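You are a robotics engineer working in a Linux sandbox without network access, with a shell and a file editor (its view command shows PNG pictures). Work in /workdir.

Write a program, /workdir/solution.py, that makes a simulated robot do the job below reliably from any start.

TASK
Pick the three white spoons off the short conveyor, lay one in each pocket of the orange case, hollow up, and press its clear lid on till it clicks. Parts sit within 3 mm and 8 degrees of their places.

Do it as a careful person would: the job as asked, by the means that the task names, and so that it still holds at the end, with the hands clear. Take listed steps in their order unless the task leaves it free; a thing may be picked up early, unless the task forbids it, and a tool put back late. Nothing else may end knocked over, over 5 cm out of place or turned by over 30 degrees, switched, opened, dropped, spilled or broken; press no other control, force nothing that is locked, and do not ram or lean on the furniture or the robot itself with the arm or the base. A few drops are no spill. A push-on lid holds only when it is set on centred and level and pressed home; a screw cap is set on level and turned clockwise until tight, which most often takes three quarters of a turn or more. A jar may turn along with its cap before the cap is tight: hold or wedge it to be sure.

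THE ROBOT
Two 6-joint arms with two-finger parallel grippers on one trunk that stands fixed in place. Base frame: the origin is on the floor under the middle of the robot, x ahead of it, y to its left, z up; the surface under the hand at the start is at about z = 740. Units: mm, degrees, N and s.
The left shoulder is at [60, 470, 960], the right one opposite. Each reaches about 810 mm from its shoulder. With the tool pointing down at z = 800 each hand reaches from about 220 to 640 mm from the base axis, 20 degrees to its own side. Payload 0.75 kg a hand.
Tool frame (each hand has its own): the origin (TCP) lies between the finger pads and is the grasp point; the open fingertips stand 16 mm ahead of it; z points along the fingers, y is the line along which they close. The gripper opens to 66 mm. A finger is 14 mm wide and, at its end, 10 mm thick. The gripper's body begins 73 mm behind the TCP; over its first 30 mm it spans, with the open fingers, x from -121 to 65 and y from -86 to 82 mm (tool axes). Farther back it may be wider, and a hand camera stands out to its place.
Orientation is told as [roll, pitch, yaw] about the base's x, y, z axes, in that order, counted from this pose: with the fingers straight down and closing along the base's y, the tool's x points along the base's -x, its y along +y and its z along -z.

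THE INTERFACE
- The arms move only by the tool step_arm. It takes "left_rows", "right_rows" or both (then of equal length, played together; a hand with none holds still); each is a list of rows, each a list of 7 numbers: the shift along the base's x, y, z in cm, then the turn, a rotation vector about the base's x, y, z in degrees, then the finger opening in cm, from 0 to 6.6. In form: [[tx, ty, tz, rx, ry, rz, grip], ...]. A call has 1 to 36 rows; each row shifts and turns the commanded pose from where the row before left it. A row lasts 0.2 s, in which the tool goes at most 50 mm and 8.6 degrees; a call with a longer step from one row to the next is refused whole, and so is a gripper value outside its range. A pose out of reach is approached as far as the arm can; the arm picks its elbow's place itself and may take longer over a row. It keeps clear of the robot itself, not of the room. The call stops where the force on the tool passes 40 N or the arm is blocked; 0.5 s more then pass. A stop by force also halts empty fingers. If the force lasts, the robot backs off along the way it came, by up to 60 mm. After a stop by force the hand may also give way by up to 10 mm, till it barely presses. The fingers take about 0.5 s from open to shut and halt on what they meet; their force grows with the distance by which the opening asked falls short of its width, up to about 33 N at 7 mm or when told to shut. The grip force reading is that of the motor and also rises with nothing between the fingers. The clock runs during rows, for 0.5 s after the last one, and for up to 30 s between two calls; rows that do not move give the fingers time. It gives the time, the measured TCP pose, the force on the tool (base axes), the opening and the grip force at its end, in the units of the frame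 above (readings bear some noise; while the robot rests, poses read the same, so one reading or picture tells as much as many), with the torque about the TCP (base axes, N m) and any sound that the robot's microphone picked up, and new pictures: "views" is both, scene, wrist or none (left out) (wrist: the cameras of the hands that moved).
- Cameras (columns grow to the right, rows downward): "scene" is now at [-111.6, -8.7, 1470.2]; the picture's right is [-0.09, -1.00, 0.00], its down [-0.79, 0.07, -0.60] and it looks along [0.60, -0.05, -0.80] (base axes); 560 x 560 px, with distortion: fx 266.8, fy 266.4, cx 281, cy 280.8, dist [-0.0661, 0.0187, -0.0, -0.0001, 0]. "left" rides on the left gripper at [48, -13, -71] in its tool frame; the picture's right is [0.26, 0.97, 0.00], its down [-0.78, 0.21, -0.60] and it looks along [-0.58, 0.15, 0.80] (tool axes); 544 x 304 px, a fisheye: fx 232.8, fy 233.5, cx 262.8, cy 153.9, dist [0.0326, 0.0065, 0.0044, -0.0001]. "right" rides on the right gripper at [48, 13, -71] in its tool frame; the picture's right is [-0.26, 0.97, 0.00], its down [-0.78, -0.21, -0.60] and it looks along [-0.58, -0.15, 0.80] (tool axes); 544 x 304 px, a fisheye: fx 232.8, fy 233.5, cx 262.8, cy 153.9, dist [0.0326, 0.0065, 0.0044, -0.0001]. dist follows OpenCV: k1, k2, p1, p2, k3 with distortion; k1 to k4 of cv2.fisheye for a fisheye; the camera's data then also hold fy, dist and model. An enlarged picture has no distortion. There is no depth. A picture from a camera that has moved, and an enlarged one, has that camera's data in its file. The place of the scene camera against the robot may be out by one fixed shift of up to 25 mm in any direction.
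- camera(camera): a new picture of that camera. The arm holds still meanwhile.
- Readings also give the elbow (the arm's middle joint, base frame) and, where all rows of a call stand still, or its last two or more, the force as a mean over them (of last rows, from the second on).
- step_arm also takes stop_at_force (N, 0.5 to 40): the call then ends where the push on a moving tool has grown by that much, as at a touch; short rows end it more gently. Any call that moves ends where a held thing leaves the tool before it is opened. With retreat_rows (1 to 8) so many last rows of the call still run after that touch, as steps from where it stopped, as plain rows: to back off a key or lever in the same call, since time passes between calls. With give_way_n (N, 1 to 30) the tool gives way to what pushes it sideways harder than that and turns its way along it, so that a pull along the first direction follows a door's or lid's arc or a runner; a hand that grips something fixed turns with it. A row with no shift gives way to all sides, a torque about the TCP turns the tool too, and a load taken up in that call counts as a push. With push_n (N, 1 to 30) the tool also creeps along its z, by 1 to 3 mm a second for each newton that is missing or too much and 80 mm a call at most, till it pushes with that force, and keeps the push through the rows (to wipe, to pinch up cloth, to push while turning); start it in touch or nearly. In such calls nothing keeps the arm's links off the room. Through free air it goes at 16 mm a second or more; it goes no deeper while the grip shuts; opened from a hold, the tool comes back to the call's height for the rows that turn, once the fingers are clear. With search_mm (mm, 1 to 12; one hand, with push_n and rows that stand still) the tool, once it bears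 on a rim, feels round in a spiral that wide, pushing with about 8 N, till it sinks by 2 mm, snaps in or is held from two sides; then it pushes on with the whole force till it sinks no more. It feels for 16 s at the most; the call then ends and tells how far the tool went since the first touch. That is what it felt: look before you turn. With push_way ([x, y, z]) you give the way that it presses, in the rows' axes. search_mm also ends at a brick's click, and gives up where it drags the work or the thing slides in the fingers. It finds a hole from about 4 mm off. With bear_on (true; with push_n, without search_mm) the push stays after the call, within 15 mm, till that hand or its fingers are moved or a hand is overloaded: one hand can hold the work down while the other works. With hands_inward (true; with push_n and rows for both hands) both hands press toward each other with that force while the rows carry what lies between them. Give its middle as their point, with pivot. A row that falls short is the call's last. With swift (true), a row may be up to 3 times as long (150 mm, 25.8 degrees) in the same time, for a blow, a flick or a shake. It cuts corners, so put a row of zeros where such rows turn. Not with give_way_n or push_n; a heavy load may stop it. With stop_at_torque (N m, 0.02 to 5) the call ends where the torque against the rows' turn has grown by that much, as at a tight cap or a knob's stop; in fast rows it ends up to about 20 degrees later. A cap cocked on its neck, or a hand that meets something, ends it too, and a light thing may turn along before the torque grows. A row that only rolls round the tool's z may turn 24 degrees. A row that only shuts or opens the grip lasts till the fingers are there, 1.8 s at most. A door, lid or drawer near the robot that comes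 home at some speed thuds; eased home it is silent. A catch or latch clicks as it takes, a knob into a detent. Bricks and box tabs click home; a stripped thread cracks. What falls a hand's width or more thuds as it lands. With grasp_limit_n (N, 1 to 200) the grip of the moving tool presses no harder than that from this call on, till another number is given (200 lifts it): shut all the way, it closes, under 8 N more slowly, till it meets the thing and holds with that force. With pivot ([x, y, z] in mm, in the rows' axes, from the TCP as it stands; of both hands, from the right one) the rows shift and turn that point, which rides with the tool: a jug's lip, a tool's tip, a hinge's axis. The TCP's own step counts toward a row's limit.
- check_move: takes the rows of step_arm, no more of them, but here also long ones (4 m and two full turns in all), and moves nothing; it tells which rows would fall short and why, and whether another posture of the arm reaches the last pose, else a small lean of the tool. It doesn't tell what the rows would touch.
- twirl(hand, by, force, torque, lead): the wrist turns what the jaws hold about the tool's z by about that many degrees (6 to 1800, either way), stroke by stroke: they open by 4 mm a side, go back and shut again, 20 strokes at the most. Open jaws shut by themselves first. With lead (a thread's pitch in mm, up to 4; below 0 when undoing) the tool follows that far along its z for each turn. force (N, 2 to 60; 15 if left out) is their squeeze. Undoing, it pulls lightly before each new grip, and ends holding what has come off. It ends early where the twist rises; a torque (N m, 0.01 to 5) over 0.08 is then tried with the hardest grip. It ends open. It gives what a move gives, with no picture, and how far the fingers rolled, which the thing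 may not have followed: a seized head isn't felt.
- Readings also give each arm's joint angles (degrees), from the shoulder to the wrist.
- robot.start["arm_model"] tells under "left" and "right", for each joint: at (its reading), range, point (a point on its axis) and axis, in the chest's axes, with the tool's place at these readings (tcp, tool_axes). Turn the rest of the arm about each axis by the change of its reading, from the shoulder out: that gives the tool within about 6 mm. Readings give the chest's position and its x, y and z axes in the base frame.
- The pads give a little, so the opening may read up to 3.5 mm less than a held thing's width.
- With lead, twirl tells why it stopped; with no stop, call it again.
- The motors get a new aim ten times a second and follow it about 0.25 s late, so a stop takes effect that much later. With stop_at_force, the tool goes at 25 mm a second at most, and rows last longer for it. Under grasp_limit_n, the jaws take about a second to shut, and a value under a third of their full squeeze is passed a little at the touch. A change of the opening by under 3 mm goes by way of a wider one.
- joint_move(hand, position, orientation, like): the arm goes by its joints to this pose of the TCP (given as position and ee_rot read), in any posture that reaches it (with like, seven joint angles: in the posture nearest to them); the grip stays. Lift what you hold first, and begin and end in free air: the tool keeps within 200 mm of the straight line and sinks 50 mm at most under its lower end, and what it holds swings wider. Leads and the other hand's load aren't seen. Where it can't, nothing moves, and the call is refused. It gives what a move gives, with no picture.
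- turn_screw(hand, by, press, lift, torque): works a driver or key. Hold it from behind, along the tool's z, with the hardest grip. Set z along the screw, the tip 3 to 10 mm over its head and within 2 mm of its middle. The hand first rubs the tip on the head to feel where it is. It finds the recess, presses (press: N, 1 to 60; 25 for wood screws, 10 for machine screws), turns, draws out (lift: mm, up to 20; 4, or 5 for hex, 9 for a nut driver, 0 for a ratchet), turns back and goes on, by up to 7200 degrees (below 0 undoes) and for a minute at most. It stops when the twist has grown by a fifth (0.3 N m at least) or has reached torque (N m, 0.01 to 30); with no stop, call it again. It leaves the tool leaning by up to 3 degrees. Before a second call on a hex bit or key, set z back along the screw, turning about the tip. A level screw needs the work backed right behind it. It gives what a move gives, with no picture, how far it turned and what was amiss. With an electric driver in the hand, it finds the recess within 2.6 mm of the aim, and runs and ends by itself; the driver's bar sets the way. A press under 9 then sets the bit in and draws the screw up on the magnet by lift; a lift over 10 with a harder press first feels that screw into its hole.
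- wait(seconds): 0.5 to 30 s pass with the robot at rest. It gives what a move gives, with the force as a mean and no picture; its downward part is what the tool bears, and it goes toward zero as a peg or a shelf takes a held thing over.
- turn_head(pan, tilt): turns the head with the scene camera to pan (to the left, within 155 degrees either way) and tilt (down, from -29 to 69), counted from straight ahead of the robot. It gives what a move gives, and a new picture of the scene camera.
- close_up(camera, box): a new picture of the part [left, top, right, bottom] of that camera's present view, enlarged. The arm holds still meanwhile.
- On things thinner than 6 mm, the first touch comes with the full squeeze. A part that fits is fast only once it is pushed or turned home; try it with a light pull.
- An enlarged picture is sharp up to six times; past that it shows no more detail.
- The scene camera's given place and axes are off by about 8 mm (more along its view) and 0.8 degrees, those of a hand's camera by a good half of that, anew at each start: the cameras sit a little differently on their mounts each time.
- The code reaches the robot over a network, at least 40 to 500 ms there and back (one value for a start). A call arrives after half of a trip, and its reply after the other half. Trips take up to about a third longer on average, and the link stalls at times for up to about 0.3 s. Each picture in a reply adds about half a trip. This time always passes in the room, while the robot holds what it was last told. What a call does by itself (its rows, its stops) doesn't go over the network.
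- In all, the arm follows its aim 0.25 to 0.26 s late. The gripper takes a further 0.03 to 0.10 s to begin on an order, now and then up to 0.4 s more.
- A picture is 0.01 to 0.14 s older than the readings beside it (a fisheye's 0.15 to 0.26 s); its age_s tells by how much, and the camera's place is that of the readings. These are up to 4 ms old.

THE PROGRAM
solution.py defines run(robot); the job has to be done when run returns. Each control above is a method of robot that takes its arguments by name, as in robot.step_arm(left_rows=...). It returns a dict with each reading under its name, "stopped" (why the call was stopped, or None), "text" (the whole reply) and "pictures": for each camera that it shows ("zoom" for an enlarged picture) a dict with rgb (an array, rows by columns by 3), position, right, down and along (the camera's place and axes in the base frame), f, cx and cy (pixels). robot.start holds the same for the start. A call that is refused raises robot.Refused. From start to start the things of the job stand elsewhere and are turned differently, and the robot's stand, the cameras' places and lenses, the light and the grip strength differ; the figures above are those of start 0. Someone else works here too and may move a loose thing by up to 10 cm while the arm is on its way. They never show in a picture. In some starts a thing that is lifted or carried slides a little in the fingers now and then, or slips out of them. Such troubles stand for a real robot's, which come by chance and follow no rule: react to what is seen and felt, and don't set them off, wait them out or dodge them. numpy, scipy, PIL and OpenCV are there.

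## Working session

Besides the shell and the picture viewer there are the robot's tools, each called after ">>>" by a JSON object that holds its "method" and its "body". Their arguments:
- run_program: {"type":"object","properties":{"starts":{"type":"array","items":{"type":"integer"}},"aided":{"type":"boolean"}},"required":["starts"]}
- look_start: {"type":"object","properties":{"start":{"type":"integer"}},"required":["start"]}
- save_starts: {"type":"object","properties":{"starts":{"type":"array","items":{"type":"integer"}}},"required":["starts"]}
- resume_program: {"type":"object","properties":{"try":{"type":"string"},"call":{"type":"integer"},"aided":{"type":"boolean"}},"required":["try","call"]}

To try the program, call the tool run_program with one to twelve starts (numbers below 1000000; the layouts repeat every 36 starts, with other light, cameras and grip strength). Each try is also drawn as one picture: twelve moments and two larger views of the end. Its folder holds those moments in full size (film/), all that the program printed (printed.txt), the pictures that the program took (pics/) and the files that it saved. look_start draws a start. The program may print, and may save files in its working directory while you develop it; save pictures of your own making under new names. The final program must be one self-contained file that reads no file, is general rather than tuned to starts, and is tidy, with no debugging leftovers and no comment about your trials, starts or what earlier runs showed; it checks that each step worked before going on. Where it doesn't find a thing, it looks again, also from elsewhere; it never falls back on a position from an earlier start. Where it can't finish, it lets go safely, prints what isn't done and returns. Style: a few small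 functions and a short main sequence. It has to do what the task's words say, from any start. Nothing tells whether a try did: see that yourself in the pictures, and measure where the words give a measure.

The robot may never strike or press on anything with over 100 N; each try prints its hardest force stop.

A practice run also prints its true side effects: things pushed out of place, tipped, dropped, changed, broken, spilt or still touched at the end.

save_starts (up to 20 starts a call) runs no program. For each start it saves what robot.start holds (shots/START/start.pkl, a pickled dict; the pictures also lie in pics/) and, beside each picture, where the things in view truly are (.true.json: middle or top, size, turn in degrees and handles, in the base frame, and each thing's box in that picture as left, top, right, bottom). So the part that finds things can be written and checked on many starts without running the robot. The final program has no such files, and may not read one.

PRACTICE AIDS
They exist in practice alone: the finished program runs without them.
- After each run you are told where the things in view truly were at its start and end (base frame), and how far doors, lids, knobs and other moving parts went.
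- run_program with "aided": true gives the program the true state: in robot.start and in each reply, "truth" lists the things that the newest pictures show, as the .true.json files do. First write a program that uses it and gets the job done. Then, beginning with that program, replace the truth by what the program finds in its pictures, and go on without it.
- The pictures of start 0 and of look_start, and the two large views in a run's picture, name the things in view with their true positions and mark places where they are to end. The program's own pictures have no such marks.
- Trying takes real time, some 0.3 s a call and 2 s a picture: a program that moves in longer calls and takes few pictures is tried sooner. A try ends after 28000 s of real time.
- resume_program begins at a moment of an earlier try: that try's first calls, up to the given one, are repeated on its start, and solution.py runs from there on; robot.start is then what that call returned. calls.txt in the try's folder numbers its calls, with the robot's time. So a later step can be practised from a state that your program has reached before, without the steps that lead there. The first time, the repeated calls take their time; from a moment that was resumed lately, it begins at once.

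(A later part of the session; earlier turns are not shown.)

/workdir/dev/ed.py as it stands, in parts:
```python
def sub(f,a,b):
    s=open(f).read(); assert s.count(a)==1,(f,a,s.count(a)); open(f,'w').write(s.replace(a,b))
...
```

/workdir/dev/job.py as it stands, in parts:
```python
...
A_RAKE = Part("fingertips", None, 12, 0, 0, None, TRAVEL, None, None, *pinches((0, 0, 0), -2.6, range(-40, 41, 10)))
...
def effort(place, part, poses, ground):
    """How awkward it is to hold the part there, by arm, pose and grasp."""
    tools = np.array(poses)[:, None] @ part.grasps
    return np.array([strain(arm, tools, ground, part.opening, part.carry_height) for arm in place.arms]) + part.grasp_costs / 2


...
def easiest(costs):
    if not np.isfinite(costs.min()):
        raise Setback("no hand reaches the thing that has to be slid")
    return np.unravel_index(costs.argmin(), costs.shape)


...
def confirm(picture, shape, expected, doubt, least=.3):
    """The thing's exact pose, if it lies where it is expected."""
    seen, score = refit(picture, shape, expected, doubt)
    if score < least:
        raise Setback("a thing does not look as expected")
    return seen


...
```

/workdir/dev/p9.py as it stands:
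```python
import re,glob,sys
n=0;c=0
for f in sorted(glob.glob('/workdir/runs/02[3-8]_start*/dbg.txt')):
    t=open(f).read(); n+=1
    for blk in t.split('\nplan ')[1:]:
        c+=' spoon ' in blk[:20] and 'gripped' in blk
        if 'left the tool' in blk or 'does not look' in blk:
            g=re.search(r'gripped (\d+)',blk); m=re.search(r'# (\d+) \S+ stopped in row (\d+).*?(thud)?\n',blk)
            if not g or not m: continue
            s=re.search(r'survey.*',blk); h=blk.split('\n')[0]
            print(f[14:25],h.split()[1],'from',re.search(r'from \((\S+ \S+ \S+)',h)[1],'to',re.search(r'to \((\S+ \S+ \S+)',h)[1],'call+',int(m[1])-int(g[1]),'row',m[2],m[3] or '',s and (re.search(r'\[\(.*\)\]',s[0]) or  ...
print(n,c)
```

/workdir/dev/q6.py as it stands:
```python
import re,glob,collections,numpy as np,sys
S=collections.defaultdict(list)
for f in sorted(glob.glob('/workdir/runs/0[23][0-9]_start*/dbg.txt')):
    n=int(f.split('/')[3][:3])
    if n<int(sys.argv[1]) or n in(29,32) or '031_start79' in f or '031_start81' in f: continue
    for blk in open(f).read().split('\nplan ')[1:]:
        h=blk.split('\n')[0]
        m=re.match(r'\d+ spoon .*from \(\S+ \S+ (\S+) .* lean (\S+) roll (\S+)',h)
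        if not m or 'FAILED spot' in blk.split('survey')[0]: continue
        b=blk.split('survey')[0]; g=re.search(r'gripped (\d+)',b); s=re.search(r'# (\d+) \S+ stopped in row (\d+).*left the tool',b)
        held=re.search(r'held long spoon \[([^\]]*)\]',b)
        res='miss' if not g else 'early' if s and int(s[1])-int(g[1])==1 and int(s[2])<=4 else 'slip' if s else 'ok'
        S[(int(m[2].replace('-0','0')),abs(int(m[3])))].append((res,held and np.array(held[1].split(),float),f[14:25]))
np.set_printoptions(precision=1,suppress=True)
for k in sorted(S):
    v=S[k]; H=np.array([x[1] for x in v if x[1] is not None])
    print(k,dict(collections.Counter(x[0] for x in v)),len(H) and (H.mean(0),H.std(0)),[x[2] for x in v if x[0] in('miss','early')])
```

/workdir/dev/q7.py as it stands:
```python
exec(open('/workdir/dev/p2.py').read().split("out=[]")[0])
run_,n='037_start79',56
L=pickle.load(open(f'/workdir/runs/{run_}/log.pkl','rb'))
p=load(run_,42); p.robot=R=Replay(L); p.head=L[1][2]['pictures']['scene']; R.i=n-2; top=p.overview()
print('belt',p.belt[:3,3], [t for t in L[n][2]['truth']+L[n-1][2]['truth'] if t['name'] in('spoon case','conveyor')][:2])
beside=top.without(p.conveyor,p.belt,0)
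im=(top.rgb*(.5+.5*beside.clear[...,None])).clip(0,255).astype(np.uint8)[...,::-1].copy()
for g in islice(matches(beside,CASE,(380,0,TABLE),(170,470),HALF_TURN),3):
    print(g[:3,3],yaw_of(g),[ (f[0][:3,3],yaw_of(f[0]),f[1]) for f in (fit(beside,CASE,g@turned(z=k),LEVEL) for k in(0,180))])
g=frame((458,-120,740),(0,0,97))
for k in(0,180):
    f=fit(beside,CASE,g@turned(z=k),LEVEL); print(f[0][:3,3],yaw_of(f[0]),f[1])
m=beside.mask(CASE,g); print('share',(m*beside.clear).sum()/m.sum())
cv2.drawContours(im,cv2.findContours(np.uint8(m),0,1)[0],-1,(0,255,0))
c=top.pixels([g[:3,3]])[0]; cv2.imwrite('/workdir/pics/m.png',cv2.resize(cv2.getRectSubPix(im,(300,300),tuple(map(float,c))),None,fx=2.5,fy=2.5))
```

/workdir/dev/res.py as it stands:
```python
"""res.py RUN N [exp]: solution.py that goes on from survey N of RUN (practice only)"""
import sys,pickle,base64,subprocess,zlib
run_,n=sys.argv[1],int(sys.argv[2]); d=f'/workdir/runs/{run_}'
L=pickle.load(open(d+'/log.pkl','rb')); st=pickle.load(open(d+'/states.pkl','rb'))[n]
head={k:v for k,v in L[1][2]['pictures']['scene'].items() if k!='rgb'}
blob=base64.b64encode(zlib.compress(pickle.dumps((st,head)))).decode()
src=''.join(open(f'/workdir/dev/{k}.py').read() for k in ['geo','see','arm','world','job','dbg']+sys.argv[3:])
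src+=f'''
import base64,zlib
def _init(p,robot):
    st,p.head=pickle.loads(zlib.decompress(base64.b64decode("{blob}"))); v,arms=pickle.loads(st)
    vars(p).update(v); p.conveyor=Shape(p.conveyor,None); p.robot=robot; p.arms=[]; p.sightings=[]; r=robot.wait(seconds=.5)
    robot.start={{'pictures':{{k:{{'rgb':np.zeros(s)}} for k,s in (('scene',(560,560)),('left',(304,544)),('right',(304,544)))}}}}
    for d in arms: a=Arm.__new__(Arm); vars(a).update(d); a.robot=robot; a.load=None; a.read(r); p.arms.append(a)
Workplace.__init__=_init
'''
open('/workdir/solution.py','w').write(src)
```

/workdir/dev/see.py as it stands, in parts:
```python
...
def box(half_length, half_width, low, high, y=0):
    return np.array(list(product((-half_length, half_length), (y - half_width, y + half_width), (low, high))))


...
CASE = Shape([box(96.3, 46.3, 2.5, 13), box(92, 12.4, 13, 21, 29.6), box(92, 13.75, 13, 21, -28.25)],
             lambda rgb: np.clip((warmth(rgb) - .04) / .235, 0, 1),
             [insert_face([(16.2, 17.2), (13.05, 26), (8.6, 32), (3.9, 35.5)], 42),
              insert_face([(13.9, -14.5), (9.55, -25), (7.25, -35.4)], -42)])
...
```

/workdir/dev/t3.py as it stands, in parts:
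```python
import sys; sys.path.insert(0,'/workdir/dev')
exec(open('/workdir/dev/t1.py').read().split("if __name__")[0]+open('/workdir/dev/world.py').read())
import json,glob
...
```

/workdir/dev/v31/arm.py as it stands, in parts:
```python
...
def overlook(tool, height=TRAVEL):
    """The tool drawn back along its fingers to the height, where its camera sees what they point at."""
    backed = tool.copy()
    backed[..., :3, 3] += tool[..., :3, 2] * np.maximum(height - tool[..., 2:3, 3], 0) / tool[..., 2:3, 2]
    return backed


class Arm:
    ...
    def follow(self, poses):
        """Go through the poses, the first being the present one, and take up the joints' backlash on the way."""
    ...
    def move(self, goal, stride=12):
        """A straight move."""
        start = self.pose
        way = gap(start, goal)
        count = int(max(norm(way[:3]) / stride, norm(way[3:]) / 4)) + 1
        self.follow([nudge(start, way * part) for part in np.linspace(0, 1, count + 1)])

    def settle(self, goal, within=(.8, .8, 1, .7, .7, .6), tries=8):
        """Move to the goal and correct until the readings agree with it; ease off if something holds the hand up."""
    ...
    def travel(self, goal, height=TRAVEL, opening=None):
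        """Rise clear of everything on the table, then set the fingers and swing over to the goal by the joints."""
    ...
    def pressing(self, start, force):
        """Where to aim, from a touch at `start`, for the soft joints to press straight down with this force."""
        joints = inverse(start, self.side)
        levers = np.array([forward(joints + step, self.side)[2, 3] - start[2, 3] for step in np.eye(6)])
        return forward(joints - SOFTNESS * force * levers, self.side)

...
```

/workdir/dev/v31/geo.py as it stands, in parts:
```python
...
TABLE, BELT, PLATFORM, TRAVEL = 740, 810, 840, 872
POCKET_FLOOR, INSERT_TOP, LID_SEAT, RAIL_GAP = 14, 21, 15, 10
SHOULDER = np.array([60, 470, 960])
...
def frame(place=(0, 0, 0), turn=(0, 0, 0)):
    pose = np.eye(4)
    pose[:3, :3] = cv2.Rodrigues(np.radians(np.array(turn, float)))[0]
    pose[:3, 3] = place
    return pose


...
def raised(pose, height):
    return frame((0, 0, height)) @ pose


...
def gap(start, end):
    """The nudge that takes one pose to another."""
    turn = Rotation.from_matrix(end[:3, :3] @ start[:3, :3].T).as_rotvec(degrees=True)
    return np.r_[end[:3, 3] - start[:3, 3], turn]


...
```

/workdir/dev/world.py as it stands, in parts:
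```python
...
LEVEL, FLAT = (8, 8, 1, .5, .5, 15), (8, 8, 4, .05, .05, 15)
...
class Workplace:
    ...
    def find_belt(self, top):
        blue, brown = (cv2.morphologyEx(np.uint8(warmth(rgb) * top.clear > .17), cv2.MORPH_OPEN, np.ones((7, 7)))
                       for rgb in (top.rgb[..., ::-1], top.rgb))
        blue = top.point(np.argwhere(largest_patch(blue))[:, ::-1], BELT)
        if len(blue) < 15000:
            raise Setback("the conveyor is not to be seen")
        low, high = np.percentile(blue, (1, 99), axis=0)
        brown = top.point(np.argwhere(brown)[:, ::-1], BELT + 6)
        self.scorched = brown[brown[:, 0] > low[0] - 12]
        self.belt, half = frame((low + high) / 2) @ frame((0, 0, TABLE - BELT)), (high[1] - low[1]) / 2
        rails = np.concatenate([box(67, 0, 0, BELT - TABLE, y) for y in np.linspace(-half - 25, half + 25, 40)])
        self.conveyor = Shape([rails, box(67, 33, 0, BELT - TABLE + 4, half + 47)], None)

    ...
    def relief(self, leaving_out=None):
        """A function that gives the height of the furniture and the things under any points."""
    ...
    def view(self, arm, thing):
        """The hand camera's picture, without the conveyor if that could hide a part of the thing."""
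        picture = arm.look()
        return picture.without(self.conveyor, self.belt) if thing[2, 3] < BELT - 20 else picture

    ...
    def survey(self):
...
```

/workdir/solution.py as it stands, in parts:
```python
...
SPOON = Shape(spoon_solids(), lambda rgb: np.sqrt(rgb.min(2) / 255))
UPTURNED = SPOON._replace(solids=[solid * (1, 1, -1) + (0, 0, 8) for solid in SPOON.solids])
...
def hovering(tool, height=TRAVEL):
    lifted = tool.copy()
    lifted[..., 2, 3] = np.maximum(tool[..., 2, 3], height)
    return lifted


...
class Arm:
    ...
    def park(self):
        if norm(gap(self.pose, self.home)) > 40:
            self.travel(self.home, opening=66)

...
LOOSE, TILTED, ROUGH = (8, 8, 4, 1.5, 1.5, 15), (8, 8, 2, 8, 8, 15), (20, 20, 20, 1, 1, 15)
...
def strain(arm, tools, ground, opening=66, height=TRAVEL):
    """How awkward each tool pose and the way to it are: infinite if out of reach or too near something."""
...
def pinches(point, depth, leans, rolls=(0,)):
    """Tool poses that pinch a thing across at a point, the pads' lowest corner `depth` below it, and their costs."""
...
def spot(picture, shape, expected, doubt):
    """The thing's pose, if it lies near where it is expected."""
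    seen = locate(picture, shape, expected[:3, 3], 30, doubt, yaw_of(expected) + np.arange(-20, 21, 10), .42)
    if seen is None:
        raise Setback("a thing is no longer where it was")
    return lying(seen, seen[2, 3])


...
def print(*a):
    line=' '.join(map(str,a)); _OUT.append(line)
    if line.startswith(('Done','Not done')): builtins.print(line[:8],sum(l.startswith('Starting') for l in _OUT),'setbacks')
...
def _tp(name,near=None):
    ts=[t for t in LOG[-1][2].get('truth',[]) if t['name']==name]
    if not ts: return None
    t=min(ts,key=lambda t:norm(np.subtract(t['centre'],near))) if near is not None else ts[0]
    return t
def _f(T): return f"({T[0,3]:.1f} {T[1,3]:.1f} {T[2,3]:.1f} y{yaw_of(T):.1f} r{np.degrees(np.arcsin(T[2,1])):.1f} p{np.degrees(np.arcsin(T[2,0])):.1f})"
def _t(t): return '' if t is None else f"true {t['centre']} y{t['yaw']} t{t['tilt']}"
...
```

View /workdir/pics/m.png

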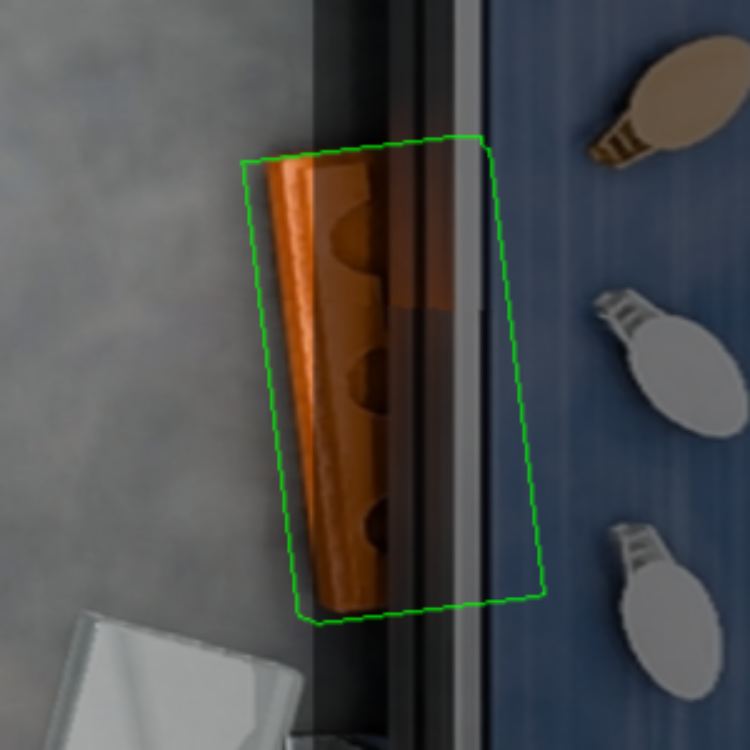

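```bash
cd /workdir/dev; export OMP_NUM_THREADS=1; mkdir -p v37; cp geo.py see.py arm.py world.py job.py v37/; python3 - <<'E'
from ed import *
sub('world.py',"box(67, 0, 0, BELT - TABLE, y) for y in","box(67, 0, RAIL_LOW, BELT - TABLE, y) for y in")
sub('geo.py',"POCKET_FLOOR, INSERT_TOP, LID_SEAT, RAIL_GAP = 14, 21, 15, 10","POCKET_FLOOR, INSERT_TOP, LID_SEAT, RAIL_LOW, RAIL_GAP = 14, 21, 15, 36, 10")
E
python3 q7.py; cat > x2.py <<'E'
def advance(place):
    place.survey()
    for it,(force,length) in enumerate(((4,25),(7,25),(10,25))):
        ground=place.relief()
        pts=[frame((x,y,INSERT_TOP)) for x in(-85,-30,30,85) for y in(-35,-28,-21,22,28,35)]
        starts=np.array([frame((place.case@p)[:3,3],(0,0,yaw)) for p in pts for yaw in range(0,180,30)])
        cost=effort(place,A_RAKE,starts,ground)+norm((starts-place.case)[:,:2,3],axis=1)[:,None]/40
        a,k,g=easiest(cost); arm=place.arms[a]; tool=inv(place.case)@raised(starts[k],-2.6)@A_RAKE.grasps[g]
        print('DRAG',cost.min(),arm.name,_f(starts[k]),(place.case@tool)[:3,2])
        arm.travel(overlook(place.case@tool),opening=0)
        case=confirm(place.view(arm,place.case),CASE,place.case,FLAT,.1); tool=case@tool
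        arm.move(raised(tool,15)); arm.settle(raised(tool,1),within=1.1,tries=5)
        print('  touch',gap(tool,arm.pose),arm.reply[arm.name+'_ft_force'],_t(_tp('spoon case')))
        a0=arm.pose; aim=arm.pressing(a0,force); print('  aim',gap(a0,aim))
        way=[a0]+[frame((-s,0,0))@aim for s in np.arange(0,length+1,2.5)]
        arm.follow(way[:2]); print('  pressed',gap(tool,arm.pose),arm.reply[arm.name+'_ft_force'],_t(_tp('spoon case')))
        arm.follow(way[1:]); print('  dragged',gap(tool,arm.pose),arm.reply[arm.name+'_ft_force'],_t(_tp('spoon case')))
        arm.follow([way[-1],raised(arm.pose,20)]); print('  up',gap(tool,arm.pose),_t(_tp('spoon case')))
        place.survey()
    return True
E
python3 res.py 037_start79 56 x2; python3 -c "import runpy;runpy.run_path('/workdir/solution.py')"
```

```text
belt [499.66 -94.54 740.  ] [{'name': 'spoon case', 'centre': [458.0, -120.0, 750.0], 'size': [192.0, 92.0, 21.0], 'yaw': 97.0, 'tilt': 0, 'foot_top_z': [740.0, 761.0]}, {'name': 'spoon case', 'centre': [458.0, -120.0, 750.0], 'size': [192.0, 92.0, 21.0], 'yaw': 97.0, 'tilt': 0, 'foot_top_z': [740.0, 761.0]}]
[ 452.22 -117.84  740.  ] 100.0 [(array([ 455.87, -118.85,  740.07]), np.float64(96.99716055567704), np.float64(0.3995293010980058)), (array([ 455.93, -119.11,  740.06]), np.float64(-83.0291749396722), np.float64(0.4101709143009227))]
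[322.98 448.55 740.  ] 90.0 [(array([318.95, 441.5 , 739.93]), np.float64(90.01214700099804), np.float64(0.20806794693915007)), (array([318.95, 441.49, 739.93]), np.float64(-89.97899798372568), np.float64(0.20772720895622185))]
[372.4  395.33 740.  ] 0.0 [(array([368.98, 391.51, 739.93]), np.float64(0.13476573483149895), np.float64(0.20059223828933298)), (array([368.97, 391.52, 739.93]), np.float64(-179.8596014246674), np.float64(0.2021114497552837))]
[ 461.54 -119.65  740.06] 93.42609814292604 0.3200696679372736
[ 456.02 -119.18  739.98] -83.0300487465548 0.4060374899410722
share 0.44787085
```

>>> {"method": "resume_program", "body": {"try": "037_start79", "call": 56, "aided": true}}

```text
start 79: the program ran to its end; ended at 284 s after 48 calls; force stops 0; side effects: none; picture: runs/038_start79/film.png
truly, at the start (base frame, mm): spoon case middle [385.0, -81.0, 750.0], turned 100.0 degrees; long spoon middle [500.0, 72.0, 814.0], turned -169.0 degrees; long spoon middle [505.0, -105.0, 814.0], turned -47.0 degrees; long spoon middle [500.0, -201.0, 814.0], turned -70.0 degrees; case lid middle [343.0, -326.0, 757.0], turned 75.0 degrees; long scorched spoon middle [505.0, -5.0, 814.0], turned 38.0 degrees; long scorched spoon middle [500.0, -300.0, 814.0], turned -160.0 degrees
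truly, at the end (base frame, mm): spoon case middle [419.0, -126.0, 750.0], turned 104.0 degrees; long spoon middle [500.0, 72.0, 814.0], turned -169.0 degrees; long spoon middle [505.0, -105.0, 814.0], turned -47.0 degrees; long spoon middle [500.0, -201.0, 814.0], turned -70.0 degrees; case lid middle [343.0, -326.0, 757.0], turned 75.0 degrees; long scorched spoon middle [500.0, -300.0, 814.0], turned -160.0 degrees; door lever middle [672.0, 562.0, 1021.0], turned to -0.0 degrees (shut 0.0, open 40.0)
truly, parts that move: door lever turns from 0 (shut) to 40 (open) degrees: -0 at the start, -0 to -0 on the way, -0 at the end
Done: th 0 setbacks
```

```bash
cd /workdir; cut -c1-230 runs/038_start79/dbg.txt
```

```text
survey 4 150.0 case (455.9 -119.1 740.1 y-83.1 r-0.0 p-0.0) lid (351.6 -322.2 739.9 y76.9 r-0.0 p-0.0) [(507, -198, 810, -68), (511, -104, 810, -46), (505, 72, 811, -169)] set() tilts []
DRAG 1.2132913579782156 right (417.6 -93.6 761.1 y0.0 r0.0 p0.0) [ 0.2 -0.  -1. ]
    7 spoon case (464.8 -118.0 739.8 y-83.0 r-0.0 p-0.0) d [ 8.9  1.2 -0.2  0.1] 0.55 true [458.0, -120.0, 750.0] y97.0 t0
      settle 11 3 [ 0.3 -0.3 -0.2 -0.2 -0.1  0.1] [0.8, 3.7, -1.0]
  touch [ 0.3 -0.3  0.8 -0.2 -0.1  0.1] [0.8, 3.7, -1.0] true [458.0, -120.0, 750.0] y97.0 t0
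  aim [-3.3 -3.7 -8.7 -0.9  0.8 -0. ]
  pressed [ 0.5 -0.6  0.8  0.2 -0.5  0.1] [0.3, 3.1, 9.8] true [458.0, -120.0, 750.0] y97.0 t0
  dragged [-17.6  -6.8   0.4   0.   -0.5  -0.9] [7.2, 4.4, 1.7] true [445.0, -121.0, 750.0] y100.0 t0
  up [-19.   -9.3  17.5  -0.6  -0.2  -1.2] true [444.0, -122.0, 750.0] y100.0 t0
survey 20 201.8 case (450.6 -119.2 740.1 y100.4 r0.1 p-0.0) lid (351.6 -322.3 739.9 y76.8 r-0.0 p-0.0) [(507, -198, 810, -69), (510, -104, 810, -46), (505, 72, 811, -169)] set() tilts []
DRAG 0.9911557578374005 right (423.6 -93.6 761.1 y0.0 r0.0 p0.0) [ 0.2 -0.  -1. ]
    23 spoon case (450.3 -119.5 739.2 y100.7 r0.1 p-0.0) d [-0.3 -0.3 -0.9  0.3] 0.58 true [444.0, -122.0, 750.0] y100.0 t0
      settle 26 2 [ 0.4 -0.5  0.4  0.  -0.2 -0.2] [-2.3, -3.4, 3.0]
  touch [ 0.4 -0.5  1.4  0.  -0.2 -0.2] [-2.3, -3.4, 3.0] true [444.0, -122.0, 750.0] y100.0 t0
  aim [ -5.9  -6.6 -14.9  -1.5   1.4  -0. ]
  pressed [ 0.6 -0.7  1.4 -0.1 -0.2 -0. ] [-1.1, -2.5, 15.1] true [444.0, -122.0, 750.0] y100.0 t0
  dragged [-14.3  -5.5   1.3   0.   -0.6  -0.9] [8.2, 4.1, 6.5] true [435.0, -122.0, 750.0] y104.0 t0
  up [-16.2  -7.3  15.9  -0.5  -0.   -0.6] true [432.0, -122.0, 750.0] y105.0 t0
survey 35 248.1 case (439.3 -119.6 740.1 y104.7 r0.1 p-0.0) lid (351.6 -322.3 739.9 y76.8 r-0.0 p-0.0) [(505, 72, 811, -169), (511, -103, 810, -47), (507, -198, 810, -69)] set() tilts []
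DRAG 0.9892643182035338 right (410.4 -96.1 761.2 y0.0 r0.0 p0.0) [ 0.  0. -1.]
    37 spoon case (438.9 -119.7 738.5 y104.8 r0.1 p-0.0) d [-0.4 -0.1 -1.6  0.1] 0.92 true [432.0, -122.0, 750.0] y105.0 t0
      settle 40 2 [ 0.3  0.6  0.9 -0.1  0.1  0.1] [-6.9, -7.5, 8.2]
  touch [ 0.3  0.6  1.9 -0.1  0.1  0.1] [-6.9, -7.5, 8.2] true [434.0, -120.0, 750.0] y104.0 t0
  aim [ -8.1  -8.6 -20.1  -2.    1.9   0. ]
  pressed [ 0.7  0.7  2.  -0.  -0.1  0.1] [0.7, 2.0, 22.9] true [434.0, -120.0, 750.0] y104.0 t0
  dragged [-12.4  -4.5   2.    0.4  -0.8  -0.3] [9.2, 4.5, 10.8] true [421.0, -125.0, 750.0] y104.0 t0
  up [-13.5  -5.6  16.    0.2  -0.6  -0. ] true [419.0, -126.0, 750.0] y104.0 t0
survey 48 282.5 case (425.4 -123.9 740.1 y104.5 r0.1 p-0.1) lid (351.6 -322.3 739.9 y76.8 r-0.0 p-0.0) [(505, 72, 811, -169), (511, -103, 810, -47), (508, -198, 809, -69)] set() tilts []
Done: the three white spoons are in the case and its lid has clicked on.
```

```bash
cd /workdir/dev; export OMP_NUM_THREADS=1; cat > x3.py <<'E'
def advance(place):
    place.survey()
    for it,(which,force,shift) in enumerate(((0,3,(-30,0,0)),(0,5,(0,30,0)),(1,3,(-25,0,0)),(1,5,(0,-30,0)),(1,2,(10,30,0)))):
        spoon=min(place.spoons,key=lambda s:s[2,3]*(1-2*which)); up=any(spoon is u for u in place.upturned); shape=UPTURNED if up else SPOON
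        ground=place.relief(spoon)
        p=frame((2,0,8 if up else 2))
        starts=np.array([frame((spoon@p)[:3,3],(0,0,yaw)) for yaw in range(0,180,30)])
        cost=effort(place,A_RAKE,starts,ground)+effort(place,A_RAKE,frame(shift)@starts,ground)
        a,k,g=easiest(cost); arm=place.arms[a]; tool=inv(spoon)@raised(starts[k],-2.6)@A_RAKE.grasps[g]
        print('DRAG',up,force,shift,cost.min(),arm.name,_f(starts[k]),(spoon@tool)[:3,2])
        arm.travel(overlook(spoon@tool),opening=0)
        with suppress(Setback): spoon=spot(place.view(arm,spoon),shape,spoon,TILTED)
        tool=spoon@tool; T=lambda:_t(_tp('long spoon',spoon[:3,3]))
        arm.move(raised(tool,15)); arm.settle(raised(tool,1),within=1.1,tries=5)
        print('  touch',gap(tool,arm.pose),arm.reply[arm.name+'_ft_force'],T())
        a0=arm.pose; aim=arm.pressing(a0,force); print('  aim',gap(a0,aim))
        way=[a0]+[frame(np.multiply(shift,s))@aim for s in np.linspace(0,1,12)]
        arm.follow(way[:2]); print('  pressed',gap(tool,arm.pose),arm.reply[arm.name+'_ft_force'],T())
        arm.follow(way[1:]); print('  dragged',gap(tool,arm.pose),arm.reply[arm.name+'_ft_force'],T())
        arm.follow([way[-1],raised(arm.pose,20)]); print('  up',gap(tool,arm.pose),T())
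        place.survey()
    return True
E
python3 res.py 037_start50 93 x3; python3 -c "import runpy;runpy.run_path('/workdir/solution.py')"
```

```text
(no output)
```

>>> {"method": "resume_program", "body": {"try": "037_start50", "call": 93, "aided": true}}

```text
start 50: the program ran to its end; ended at 543 s after 82 calls; force stops 0; side effects: none; picture: runs/039_start50/film.png
truly, at the start (base frame, mm): spoon case middle [360.0, 139.0, 750.0], turned -69.0 degrees; long spoon middle [514.0, 183.0, 814.0], turned 45.0 degrees; long spoon middle [537.0, -12.0, 814.0], turned -112.0 degrees; long spoon middle [493.0, -126.0, 814.0], turned -178.0 degrees; case lid middle [345.0, -172.0, 757.0], turned -118.0 degrees; long scorched spoon middle [500.0, -200.0, 814.0], turned -160.0 degrees; long scorched spoon middle [505.0, 95.0, 814.0], turned 38.0 degrees
truly, at the end (base frame, mm): spoon case middle [344.0, 131.0, 750.0], turned -77.0 degrees; long spoon middle [331.0, 191.0, 758.0], turned 14.0 degrees; long spoon middle [537.0, -12.0, 814.0], turned -112.0 degrees; long spoon middle [375.0, 12.0, 744.0], turned -174.0 degrees; case lid middle [345.0, -172.0, 757.0], turned -118.0 degrees; door lever middle [672.0, 661.0, 1021.0], turned to -0.0 degrees (shut 0.0, open 40.0); long scorched spoon middle [500.0, -200.0, 814.0], turned -160.0 degrees
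truly, parts that move: door lever turns from 0 (shut) to 40 (open) degrees: -0 at the start, -0 to -0 on the way, -0 at the end
Done: th 0 setbacks
```

```bash
cd /workdir; cut -c1-200 runs/039_start50/dbg.txt | sed 's/ case .* \[(/ [(/'
```

```text
survey 4 269.6 [(401, -13, 740, -174), (538, -11, 810, -112)] {0} tilts []
DRAG False 3 (-30, 0, 0) 0.3521582946008397 right (398.9 -13.6 742.2 y30.0 r0.0 p0.0) [ 0.3  0.2 -0.9]
    7 long spoon (399.5 -16.3 740.3 y-174.4 r0.0 p-0.0) d [-1.4 -2.9  0.1 -0.2] 0.84 true [399.0, -14.0, 744.0] y-174.0 t0
      settle 11 3 [ 1.3  0.6  5.1  0.  -0.2 -0.1] [-0.1, 0.9, 0.6]
  touch [ 1.3  0.6  6.1  0.  -0.2 -0.1] [-0.1, 0.9, 0.6] true [402.0, -12.0, 744.0] y-174.0 t2
  aim [-2.4 -3.6 -7.6 -0.8  0.5 -0. ]
  pressed [ 1.5  0.8  5.9  0.2 -0.2 -0. ] [-2.5, -3.8, 9.8] true [402.0, -12.0, 744.0] y-174.0 t1
  dragged [-20.5  -2.4   6.1   0.3  -0.5  -0.3] [6.5, 4.5, 3.0] true [380.0, -15.0, 744.0] y-175.0 t1
  up [-22.8  -4.3  18.3  -0.4  -0.1  -0.2] true [378.0, -16.0, 744.0] y-174.0 t0
survey 20 328.6 [(380, -15, 740, -174), (538, -11, 810, -112)] {0} tilts []
DRAG False 5 (0, 30, 0) 0.28418927990128046 left (377.7 -15.7 742.1 y150.0 r0.0 p0.0) [ 0.3 -0.2 -0.9]
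    23 long spoon (379.0 -18.5 739.9 y-174.2 r0.0 p-0.0) d [-0.7 -3.1 -0.2 -0.2] 0.71 true [378.0, -16.0, 744.0] y-174.0 t0
      settle 27 3 [ 1.4 -1.8  5.5  0.  -0.2 -0.1] [1.4, -4.0, -0.9]
  touch [ 1.4 -1.8  6.5  0.  -0.2 -0.1] [1.4, -4.0, -0.9] true [380.0, -19.0, 744.0] y-174.0 t1
  aim [ -3.6   6.4 -13.5   1.4   0.8   0. ]
  pressed [ 1.5 -2.4  6.4 -0.2 -0.5 -0.3] [2.4, -5.0, 12.6] true [380.0, -19.0, 744.0] y-174.0 t0
  dragged [-2.8 25.1  6.2 -0.4 -0.1 -0.3] [2.5, -7.7, 3.6] true [376.0, 8.0, 744.0] y-174.0 t2
  up [-3.9 28.7 21.5  0.2  0.4  0.1] true [375.0, 12.0, 744.0] y-174.0 t0
survey 36 387.4 [(377, 12, 740, -174), (538, -11, 810, -112)] {0} tilts []
DRAG False 3 (-25, 0, 0) 0.9247966979320837 left (537.1 -13.1 811.9 y150.0 r0.0 p0.0) [ 0.4 -0.3 -0.9]
    39 long spoon (539.0 -12.9 809.4 y-111.4 r0.0 p-0.0) d [ 1.2 -1.7 -0.5  1. ] 0.74 true [537.0, -12.0, 814.0] y-112.0 t0
      settle 43 3 [ 1.6  0.2  5.9 -0.2 -0.2  0.2] [4.6, -4.4, -2.0]
  touch [ 1.6  0.2  6.9 -0.2 -0.2  0.2] [4.6, -4.4, -2.0] true [536.0, -12.0, 814.0] y-112.0 t0
  aim [ -2.5   2.7 -11.5   0.9   0.8   0. ]
  pressed [ 0.7 -0.5  6.8 -0.2 -0.2 -0.1] [-2.0, 2.3, 8.2] true [536.0, -12.0, 814.0] y-112.0 t1
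  dragged [-20.9   5.4  -1.3   0.6   0.4   0.5] [11.0, -11.2, -0.7] true [534.0, -11.0, 815.0] y-112.0 t24
  up [-24.3   7.5   8.9   1.6   1.1   0.6] true [536.0, -12.0, 814.0] y-112.0 t0
survey 52 440.3 [(377, 12, 740, -174), (537, -12, 810, -112)] {0} tilts []
DRAG False 5 (0, -30, 0) 1.0777083135162113 right (536.3 -13.6 812.0 y60.0 r0.0 p0.0) [ 0.3  0.4 -0.9]
    54 FAILED spot long spoon expected (537.0 -11.7 810.0 y-112.3 r0.0 p-0.0) last (532.5 -19.0 809.1 y-104.5 r1.6 p26.0) 0.17 true [536.0, -12.0, 814.0] y-112.0 t0
      settle 58 3 [ 0.5 -0.8  6.   0.3  0.   0.1] [5.9, 5.1, -0.4]
  touch [ 0.5 -0.8  7.   0.3  0.   0.1] [5.9, 5.1, -0.4] true [535.0, -12.0, 814.0] y-112.0 t0
  aim [ -4.8  -4.2 -18.   -1.3   1.5   0.1]
  pressed [ 0.6 -0.4  6.1  0.4 -0.1 -0.2] [0.9, -0.2, 11.6] true [535.0, -12.0, 814.0] y-112.0 t1
  dragged [ -8.3 -19.1   6.6   0.4  -0.    1. ] [5.8, 8.7, 5.6] true [526.0, -31.0, 814.0] y-111.0 t1
  up [-13.2 -19.4  15.8  -0.4   0.9   1.1] true [524.0, -34.0, 814.0] y-111.0 t0
survey 66 486.0 [(377, 12, 740, -174), (524, -34, 810, -112)] {0} tilts []
DRAG False 2 (10, 30, 0) 0.9643847853874732 right (522.9 -35.5 811.9 y30.0 r0.0 p0.0) [ 0.4  0.3 -0.9]
    69 long spoon (523.9 -35.9 809.9 y-110.8 r0.0 p-0.0) d [ 0.2 -2.3 -0.   0.8] 0.75 true [524.0, -34.0, 814.0] y-111.0 t0
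      settle 73 3 [ 1.2  0.   5.4  0.1 -0.4 -0. ] [-0.1, 0.0, -1.3]
  touch [ 1.2  0.   6.4  0.1 -0.4 -0. ] [-0.1, 0.0, -1.3] true [525.0, -34.0, 814.0] y-111.0 t0
  aim [-1.8 -1.8 -6.7 -0.5  0.6 -0. ]
  pressed [ 1.4 -0.   6.   0.2 -0.4  0. ] [2.3, 3.1, 8.4] true [525.0, -34.0, 814.0] y-111.0 t0
  dragged [15.6 23.4  6.1 -0.6 -0.2 -0.6] [-7.5, -9.9, 6.8] true [539.0, -11.0, 814.0] y-111.0 t0
  up [12.9 22.  16.1 -1.1  0.7 -0.6] true [537.0, -12.0, 814.0] y-112.0 t0
survey 82 541.3 [(377, 12, 740, -174), (538, -12, 810, -112)] {0} tilts []
Done: the three white spoons are in the case and its lid has clicked on.
```

```bash
cd /workdir/dev; sed -i 's/02\[3-8\]_start/0[23][0-9]_start/' p9.py; python3 p9.py 2>&1 | cut -c1-190 | grep -v "^02[0-2]\|^029\|^030\|^03[2-6]" ; grep -c slid ../runs/0{26,27,28,31,37}_start*/dbg.txt | grep -v ":0"
```

```text
026_start57 spoon from 533.9 -63.9 810.0 to 404.0 71.6 754.1 call+ 1 row 4  [(534, -63, 810)]
026_start57 spoon from 539.4 -159.0 809.9 to 404.0 71.7 754.1 call+ 1 row 4  [(538, -159, 810)]
027_start50 spoon from 492.9 -123.1 810.0 to 306.0 -5.0 740.0 call+ 1 row 5  [(467, -121, 810), (538, -10, 810)]
027_start50 lid from 346.7 -168.6 740.0 to 330.0 -20.0 740.0 call+ 1 row 11  (317.3 -167.8 740.0
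027_start50 lid from 317.3 -167.8 740.0 to 330.0 -35.0 740.0 call+ 1 row 12  
027_start51 spoon from 472.7 159.8 810.0 to 334.9 66.4 754.1 call+ 1 row 5  [(470, 167, 810)]
027_start55 lid from 320.8 -126.2 740.0 to 327.7 90.1 755.0 call+ 1 row 12  (315.1 -124.0 740.0
027_start61 spoon from 490.9 -27.6 809.9 to 345.7 81.9 754.1 call+ 2 row 20 thud [(342, 89, 754)]
028_start50 spoon from 460.6 25.6 810.0 to 356.2 72.2 754.0 call+ 2 row 7  [(458, -1, 810)]
028_start65 spoon from 321.5 225.0 754.1 to 352.2 338.6 754.0 call+ 12 row 2  [(464, -9, 810), (336, 225, 754), (301, 227, 754)]
028_start65 spoon from 375.1 196.9 754.1 to 341.6 309.3 753.9 call+ 1 row 9  [(464, -9, 810), (362, 202, 754), (460, 133, 810)]
028_start65 spoon from 361.6 201.8 753.9 to 343.1 307.2 753.9 call+ 1 row 8  [(464, -9, 810), (460, 133, 810), (352, 209, 754)]
028_start72 lid from 391.9 -154.3 740.0 to 371.1 71.9 755.1 call+ 1 row 8  (394.6 -154.3 740.0
031_start79 spoon from 511.7 -102.7 809.9 to 368.1 -83.2 754.2 call+ 2 row 12  [(502, -91, 810, -66)]
031_start81 spoon from 470.1 -16.2 809.9 to 449.1 85.0 810.0 call+ 2 row 9  [(454, 174, 810, -82)]
031_start86 lid from 344.5 -170.2 740.0 to 316.4 -95.0 740.0 call+ 1 row 10  (325.6 -171.2 740.0
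037_start50 spoon from 492.1 -124.0 810.7 to 305.6 -20.0 740.0 call+ 2 row 9  [(404, -48, 740, -84), (538, -11, 810, -112)] {0} UPTURNED (403.5 -48.0 740.3 y-83.9 r0.0 p0.0) tilts [((401.0, 
037_start50 spoon from 305.7 -17.4 740.1 to 345.2 129.4 754.1 call+ 1 row 11 thud [((401.0, -49.0, 744.0), 180)]
037_start57 spoon from 534.1 -64.4 809.9 to 403.8 71.8 754.1 call+ 1 row 4  [(537, -63, 810, 93)]
037_start57 spoon from 536.8 -62.9 809.9 to 403.8 71.8 754.1 call+ 1 row 4  [(535, -63, 810, 94)]
037_start72 spoon from 525.9 -100.5 809.9 to 367.7 -20.0 740.0 call+ 2 row 32  [(406, 15, 740, 15), (389, 74, 757, -177)] {2} true [390.0, 72.0, 759.0] y-177.0 t8 tilts [((390.0, 72.0, 759.0
037_start72 lid from 371.4 -91.3 740.0 to 374.0 126.9 755.0 call+ 1 row 12  (370.4 -90.5 740.0
037_start72 lid from 370.4 -90.5 740.0 to 374.0 126.9 755.0 call+ 1 row 12  (369.2 -87.5 740.0
037_start81 spoon from 463.3 326.9 809.9 to 347.5 400.4 754.2 call+ 1 row 5  [(464, 327, 810, -117), (489, 89, 810, 162), (471, -16, 810, 92)]
79 297
../runs/026_start40/dbg.txt:1
../runs/026_start42/dbg.txt:1
../runs/026_start43/dbg.txt:1
../runs/026_start46/dbg.txt:1
../runs/026_start48/dbg.txt:1
../runs/026_start54/dbg.txt:2
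../runs/026_start69/dbg.txt:1
../runs/027_start50/dbg.txt:1
../runs/027_start53/dbg.txt:1
../runs/027_start58/dbg.txt:1
../runs/027_start61/dbg.txt:5
../runs/027_start64/dbg.txt:1
../runs/028_start50/dbg.txt:1
../runs/028_start65/dbg.txt:2
../runs/028_start68/dbg.txt:1
../runs/028_start71/dbg.txt:1
../runs/028_start72/dbg.txt:1
../runs/031_start78/dbg.txt:1
../runs/031_start79/dbg.txt:6
../runs/031_start80/dbg.txt:3
../runs/031_start81/dbg.txt:3
../runs/031_start82/dbg.txt:1
../runs/031_start84/dbg.txt:7
../runs/031_start86/dbg.txt:3
../runs/037_start50/dbg.txt:26
../runs/037_start72/dbg.txt:2
../runs/037_start79/dbg.txt:1
../runs/037_start81/dbg.txt:2
```

```bash
cd /workdir/dev; export OMP_NUM_THREADS=1; cat > x4.py <<'E'
def advance(place):
    place.survey(); ground=place.relief()
    for arm,xy in zip(place.arms,((380,-20),(370,-30))):
      for lean in range(-40,41,10):
        g=pinches((0,0,0),0,(lean,))[0][0]
        tools=np.array([frame((*xy,TABLE),(0,0,yaw))@g for yaw in range(0,360,10)]); c=strain(arm,tools,ground,20)
        if not np.isfinite(c.min()): print('no',arm.name,lean); continue
        tool=tools[c.argmin()]
        arm.travel(hovering(tool),opening=20); arm.move(raised(tool,15)); arm.settle(raised(tool,4),within=1.1,tries=3)
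        a0=arm.pose; arm.follow([a0,arm.pressing(tool,3)]); z=gap(tool,arm.pose)[2]; f=arm.reply[arm.name+'_ft_force'][2]
        arm.follow([arm.pressing(tool,3),arm.pressing(tool,6)])
        print('TOUCH',arm.name,lean,f'{c.min():.1f} {z:.1f} {f} {gap(tool,arm.pose)[2]:.1f}',arm.reply[arm.name+'_ft_force'][2])
        arm.follow([arm.pressing(tool,6),raised(tool,20)])
      arm.park()
    return True
E
python3 res.py 037_start50 54 x4; python3 -c "import runpy;runpy.run_path('/workdir/solution.py')"; python3 q6.py 23 | tail -32
```

```text
(-30, 0) {'ok': 14, 'miss': 1, 'slip': 1} (array([-0.3,  0. , -0.6,  0.3,  0.2,  0. ]), array([1. , 0.1, 1. , 0.8, 0.7, 0.9])) ['025_start70']
(-20, 0) {'ok': 10} (array([-0.8, -0. , -0.4, -0.5, -0.2,  0.1]), array([0.6, 0.3, 1.1, 1.4, 1. , 1.3])) []
(-10, 0) {'ok': 12} (array([-0.7,  0.1, -0.5,  0.4,  0.2,  0.6]), array([0.6, 0.3, 0.7, 0.7, 3.2, 1.6])) []
(0, 0) {'ok': 113, 'slip': 8, 'miss': 1} (array([-0.1,  0.1, -0.1, -0.1,  0. ,  0.7]), array([1.1, 0.2, 1.1, 0.6, 2.8, 2. ])) ['028_start65']
(0, 4) {'ok': 1} (array([ 1.9,  0.7,  1.1,  0.7, -0.8,  5.7]), array([0., 0., 0., 0., 0., 0.])) []
(10, 0) {'miss': 5, 'ok': 34, 'slip': 1} (array([-0.2, -0. , -0.2, -0.1,  0.6,  0.4]), array([1. , 0.3, 0.9, 0.5, 1.1, 2.3])) ['025_start54', '025_start54', '025_start54', '025_start54', '025_start69']
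(10, 4) {'miss': 2} 0 ['025_start38', '028_start65']
(20, 0) {'ok': 27, 'miss': 1, 'slip': 1} (array([-0.1,  0. , -0.2,  0.1, -0.2,  0.3]), array([0.9, 0.2, 0.7, 0.5, 1.8, 1.9])) ['028_start65']
(30, 0) {'ok': 25, 'miss': 1} (array([-0.4, -0.1, -0.3,  0. , -0.1, -0.4]), array([0.9, 0.2, 0.7, 0.9, 0.6, 2. ])) ['028_start74']
(30, 4) {'ok': 4, 'early': 4} (array([-0.6, -0.1, -0.6,  0.1, -0.3,  0.5]), array([0.2, 0.2, 0.1, 0.8, 0. , 1.1])) ['026_start57', '026_start57', '037_start57', '037_start57']
(40, 0) {'ok': 3, 'early': 1} (array([ 0.7,  0.1, -0.3,  0. , -0.2, -0.1]), array([0.3, 0.1, 0. , 0.4, 0.2, 0.3])) ['034_start77']
```

>>> {"method": "resume_program", "body": {"try": "037_start50", "call": 54, "aided": true}}

```text
start 50: the program ran to its end; ended at 422 s after 144 calls; force stops 0; side effects: none; picture: runs/040_start50/film.png
truly, at the start (base frame, mm): spoon case middle [360.0, 139.0, 750.0], turned -69.0 degrees; long spoon middle [514.0, 183.0, 814.0], turned 45.0 degrees; long spoon middle [537.0, -12.0, 814.0], turned -112.0 degrees; long spoon middle [493.0, -126.0, 814.0], turned -178.0 degrees; case lid middle [345.0, -172.0, 757.0], turned -118.0 degrees; long scorched spoon middle [500.0, -200.0, 814.0], turned -160.0 degrees; long scorched spoon middle [505.0, 95.0, 814.0], turned 38.0 degrees
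truly, at the end (base frame, mm): spoon case middle [344.0, 131.0, 750.0], turned -77.0 degrees; long spoon middle [514.0, 183.0, 814.0], turned 45.0 degrees; long spoon middle [537.0, -12.0, 814.0], turned -112.0 degrees; long spoon middle [493.0, -126.0, 814.0], turned -178.0 degrees; case lid middle [345.0, -172.0, 757.0], turned -118.0 degrees; door lever middle [672.0, 661.0, 1021.0], turned to -0.0 degrees (shut 0.0, open 40.0); long scorched spoon middle [500.0, -200.0, 814.0], turned -160.0 degrees
truly, parts that move: door lever turns from 0 (shut) to 40 (open) degrees: -0 at the start, -0 to -0 on the way, -0 at the end
Done: th 0 setbacks
```

```bash
cd /workdir; grep "TOUCH\|^no" runs/040_start50/dbg.txt
```

```text
TOUCH left -40 0.5 0.2 8.2 0.2 11.7
TOUCH left -30 0.1 0.2 11.3 0.3 14.6
TOUCH left -20 0.1 0.6 7.9 0.5 14.1
TOUCH left -10 0.2 0.5 9.0 0.6 11.2
TOUCH left 0 1.4 0.4 8.5 0.4 13.8
TOUCH left 10 0.6 0.4 9.6 0.4 14.9
TOUCH left 20 0.1 0.3 9.2 0.3 13.2
TOUCH left 30 0.1 0.4 6.2 0.4 10.7
no left 40
TOUCH right -40 0.5 0.9 6.3 0.8 10.3
TOUCH right -30 0.1 0.4 7.4 0.2 12.1
TOUCH right -20 0.0 0.3 11.2 0.3 14.9
TOUCH right -10 0.1 0.5 9.3 0.5 12.6
TOUCH right 0 0.3 0.8 9.6 0.8 13.8
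TOUCH right 10 0.0 0.6 9.4 0.6 13.8
TOUCH right 20 0.0 0.4 10.9 0.3 14.2
TOUCH right 30 0.5 0.8 7.0 0.8 12.0
no right 40
```

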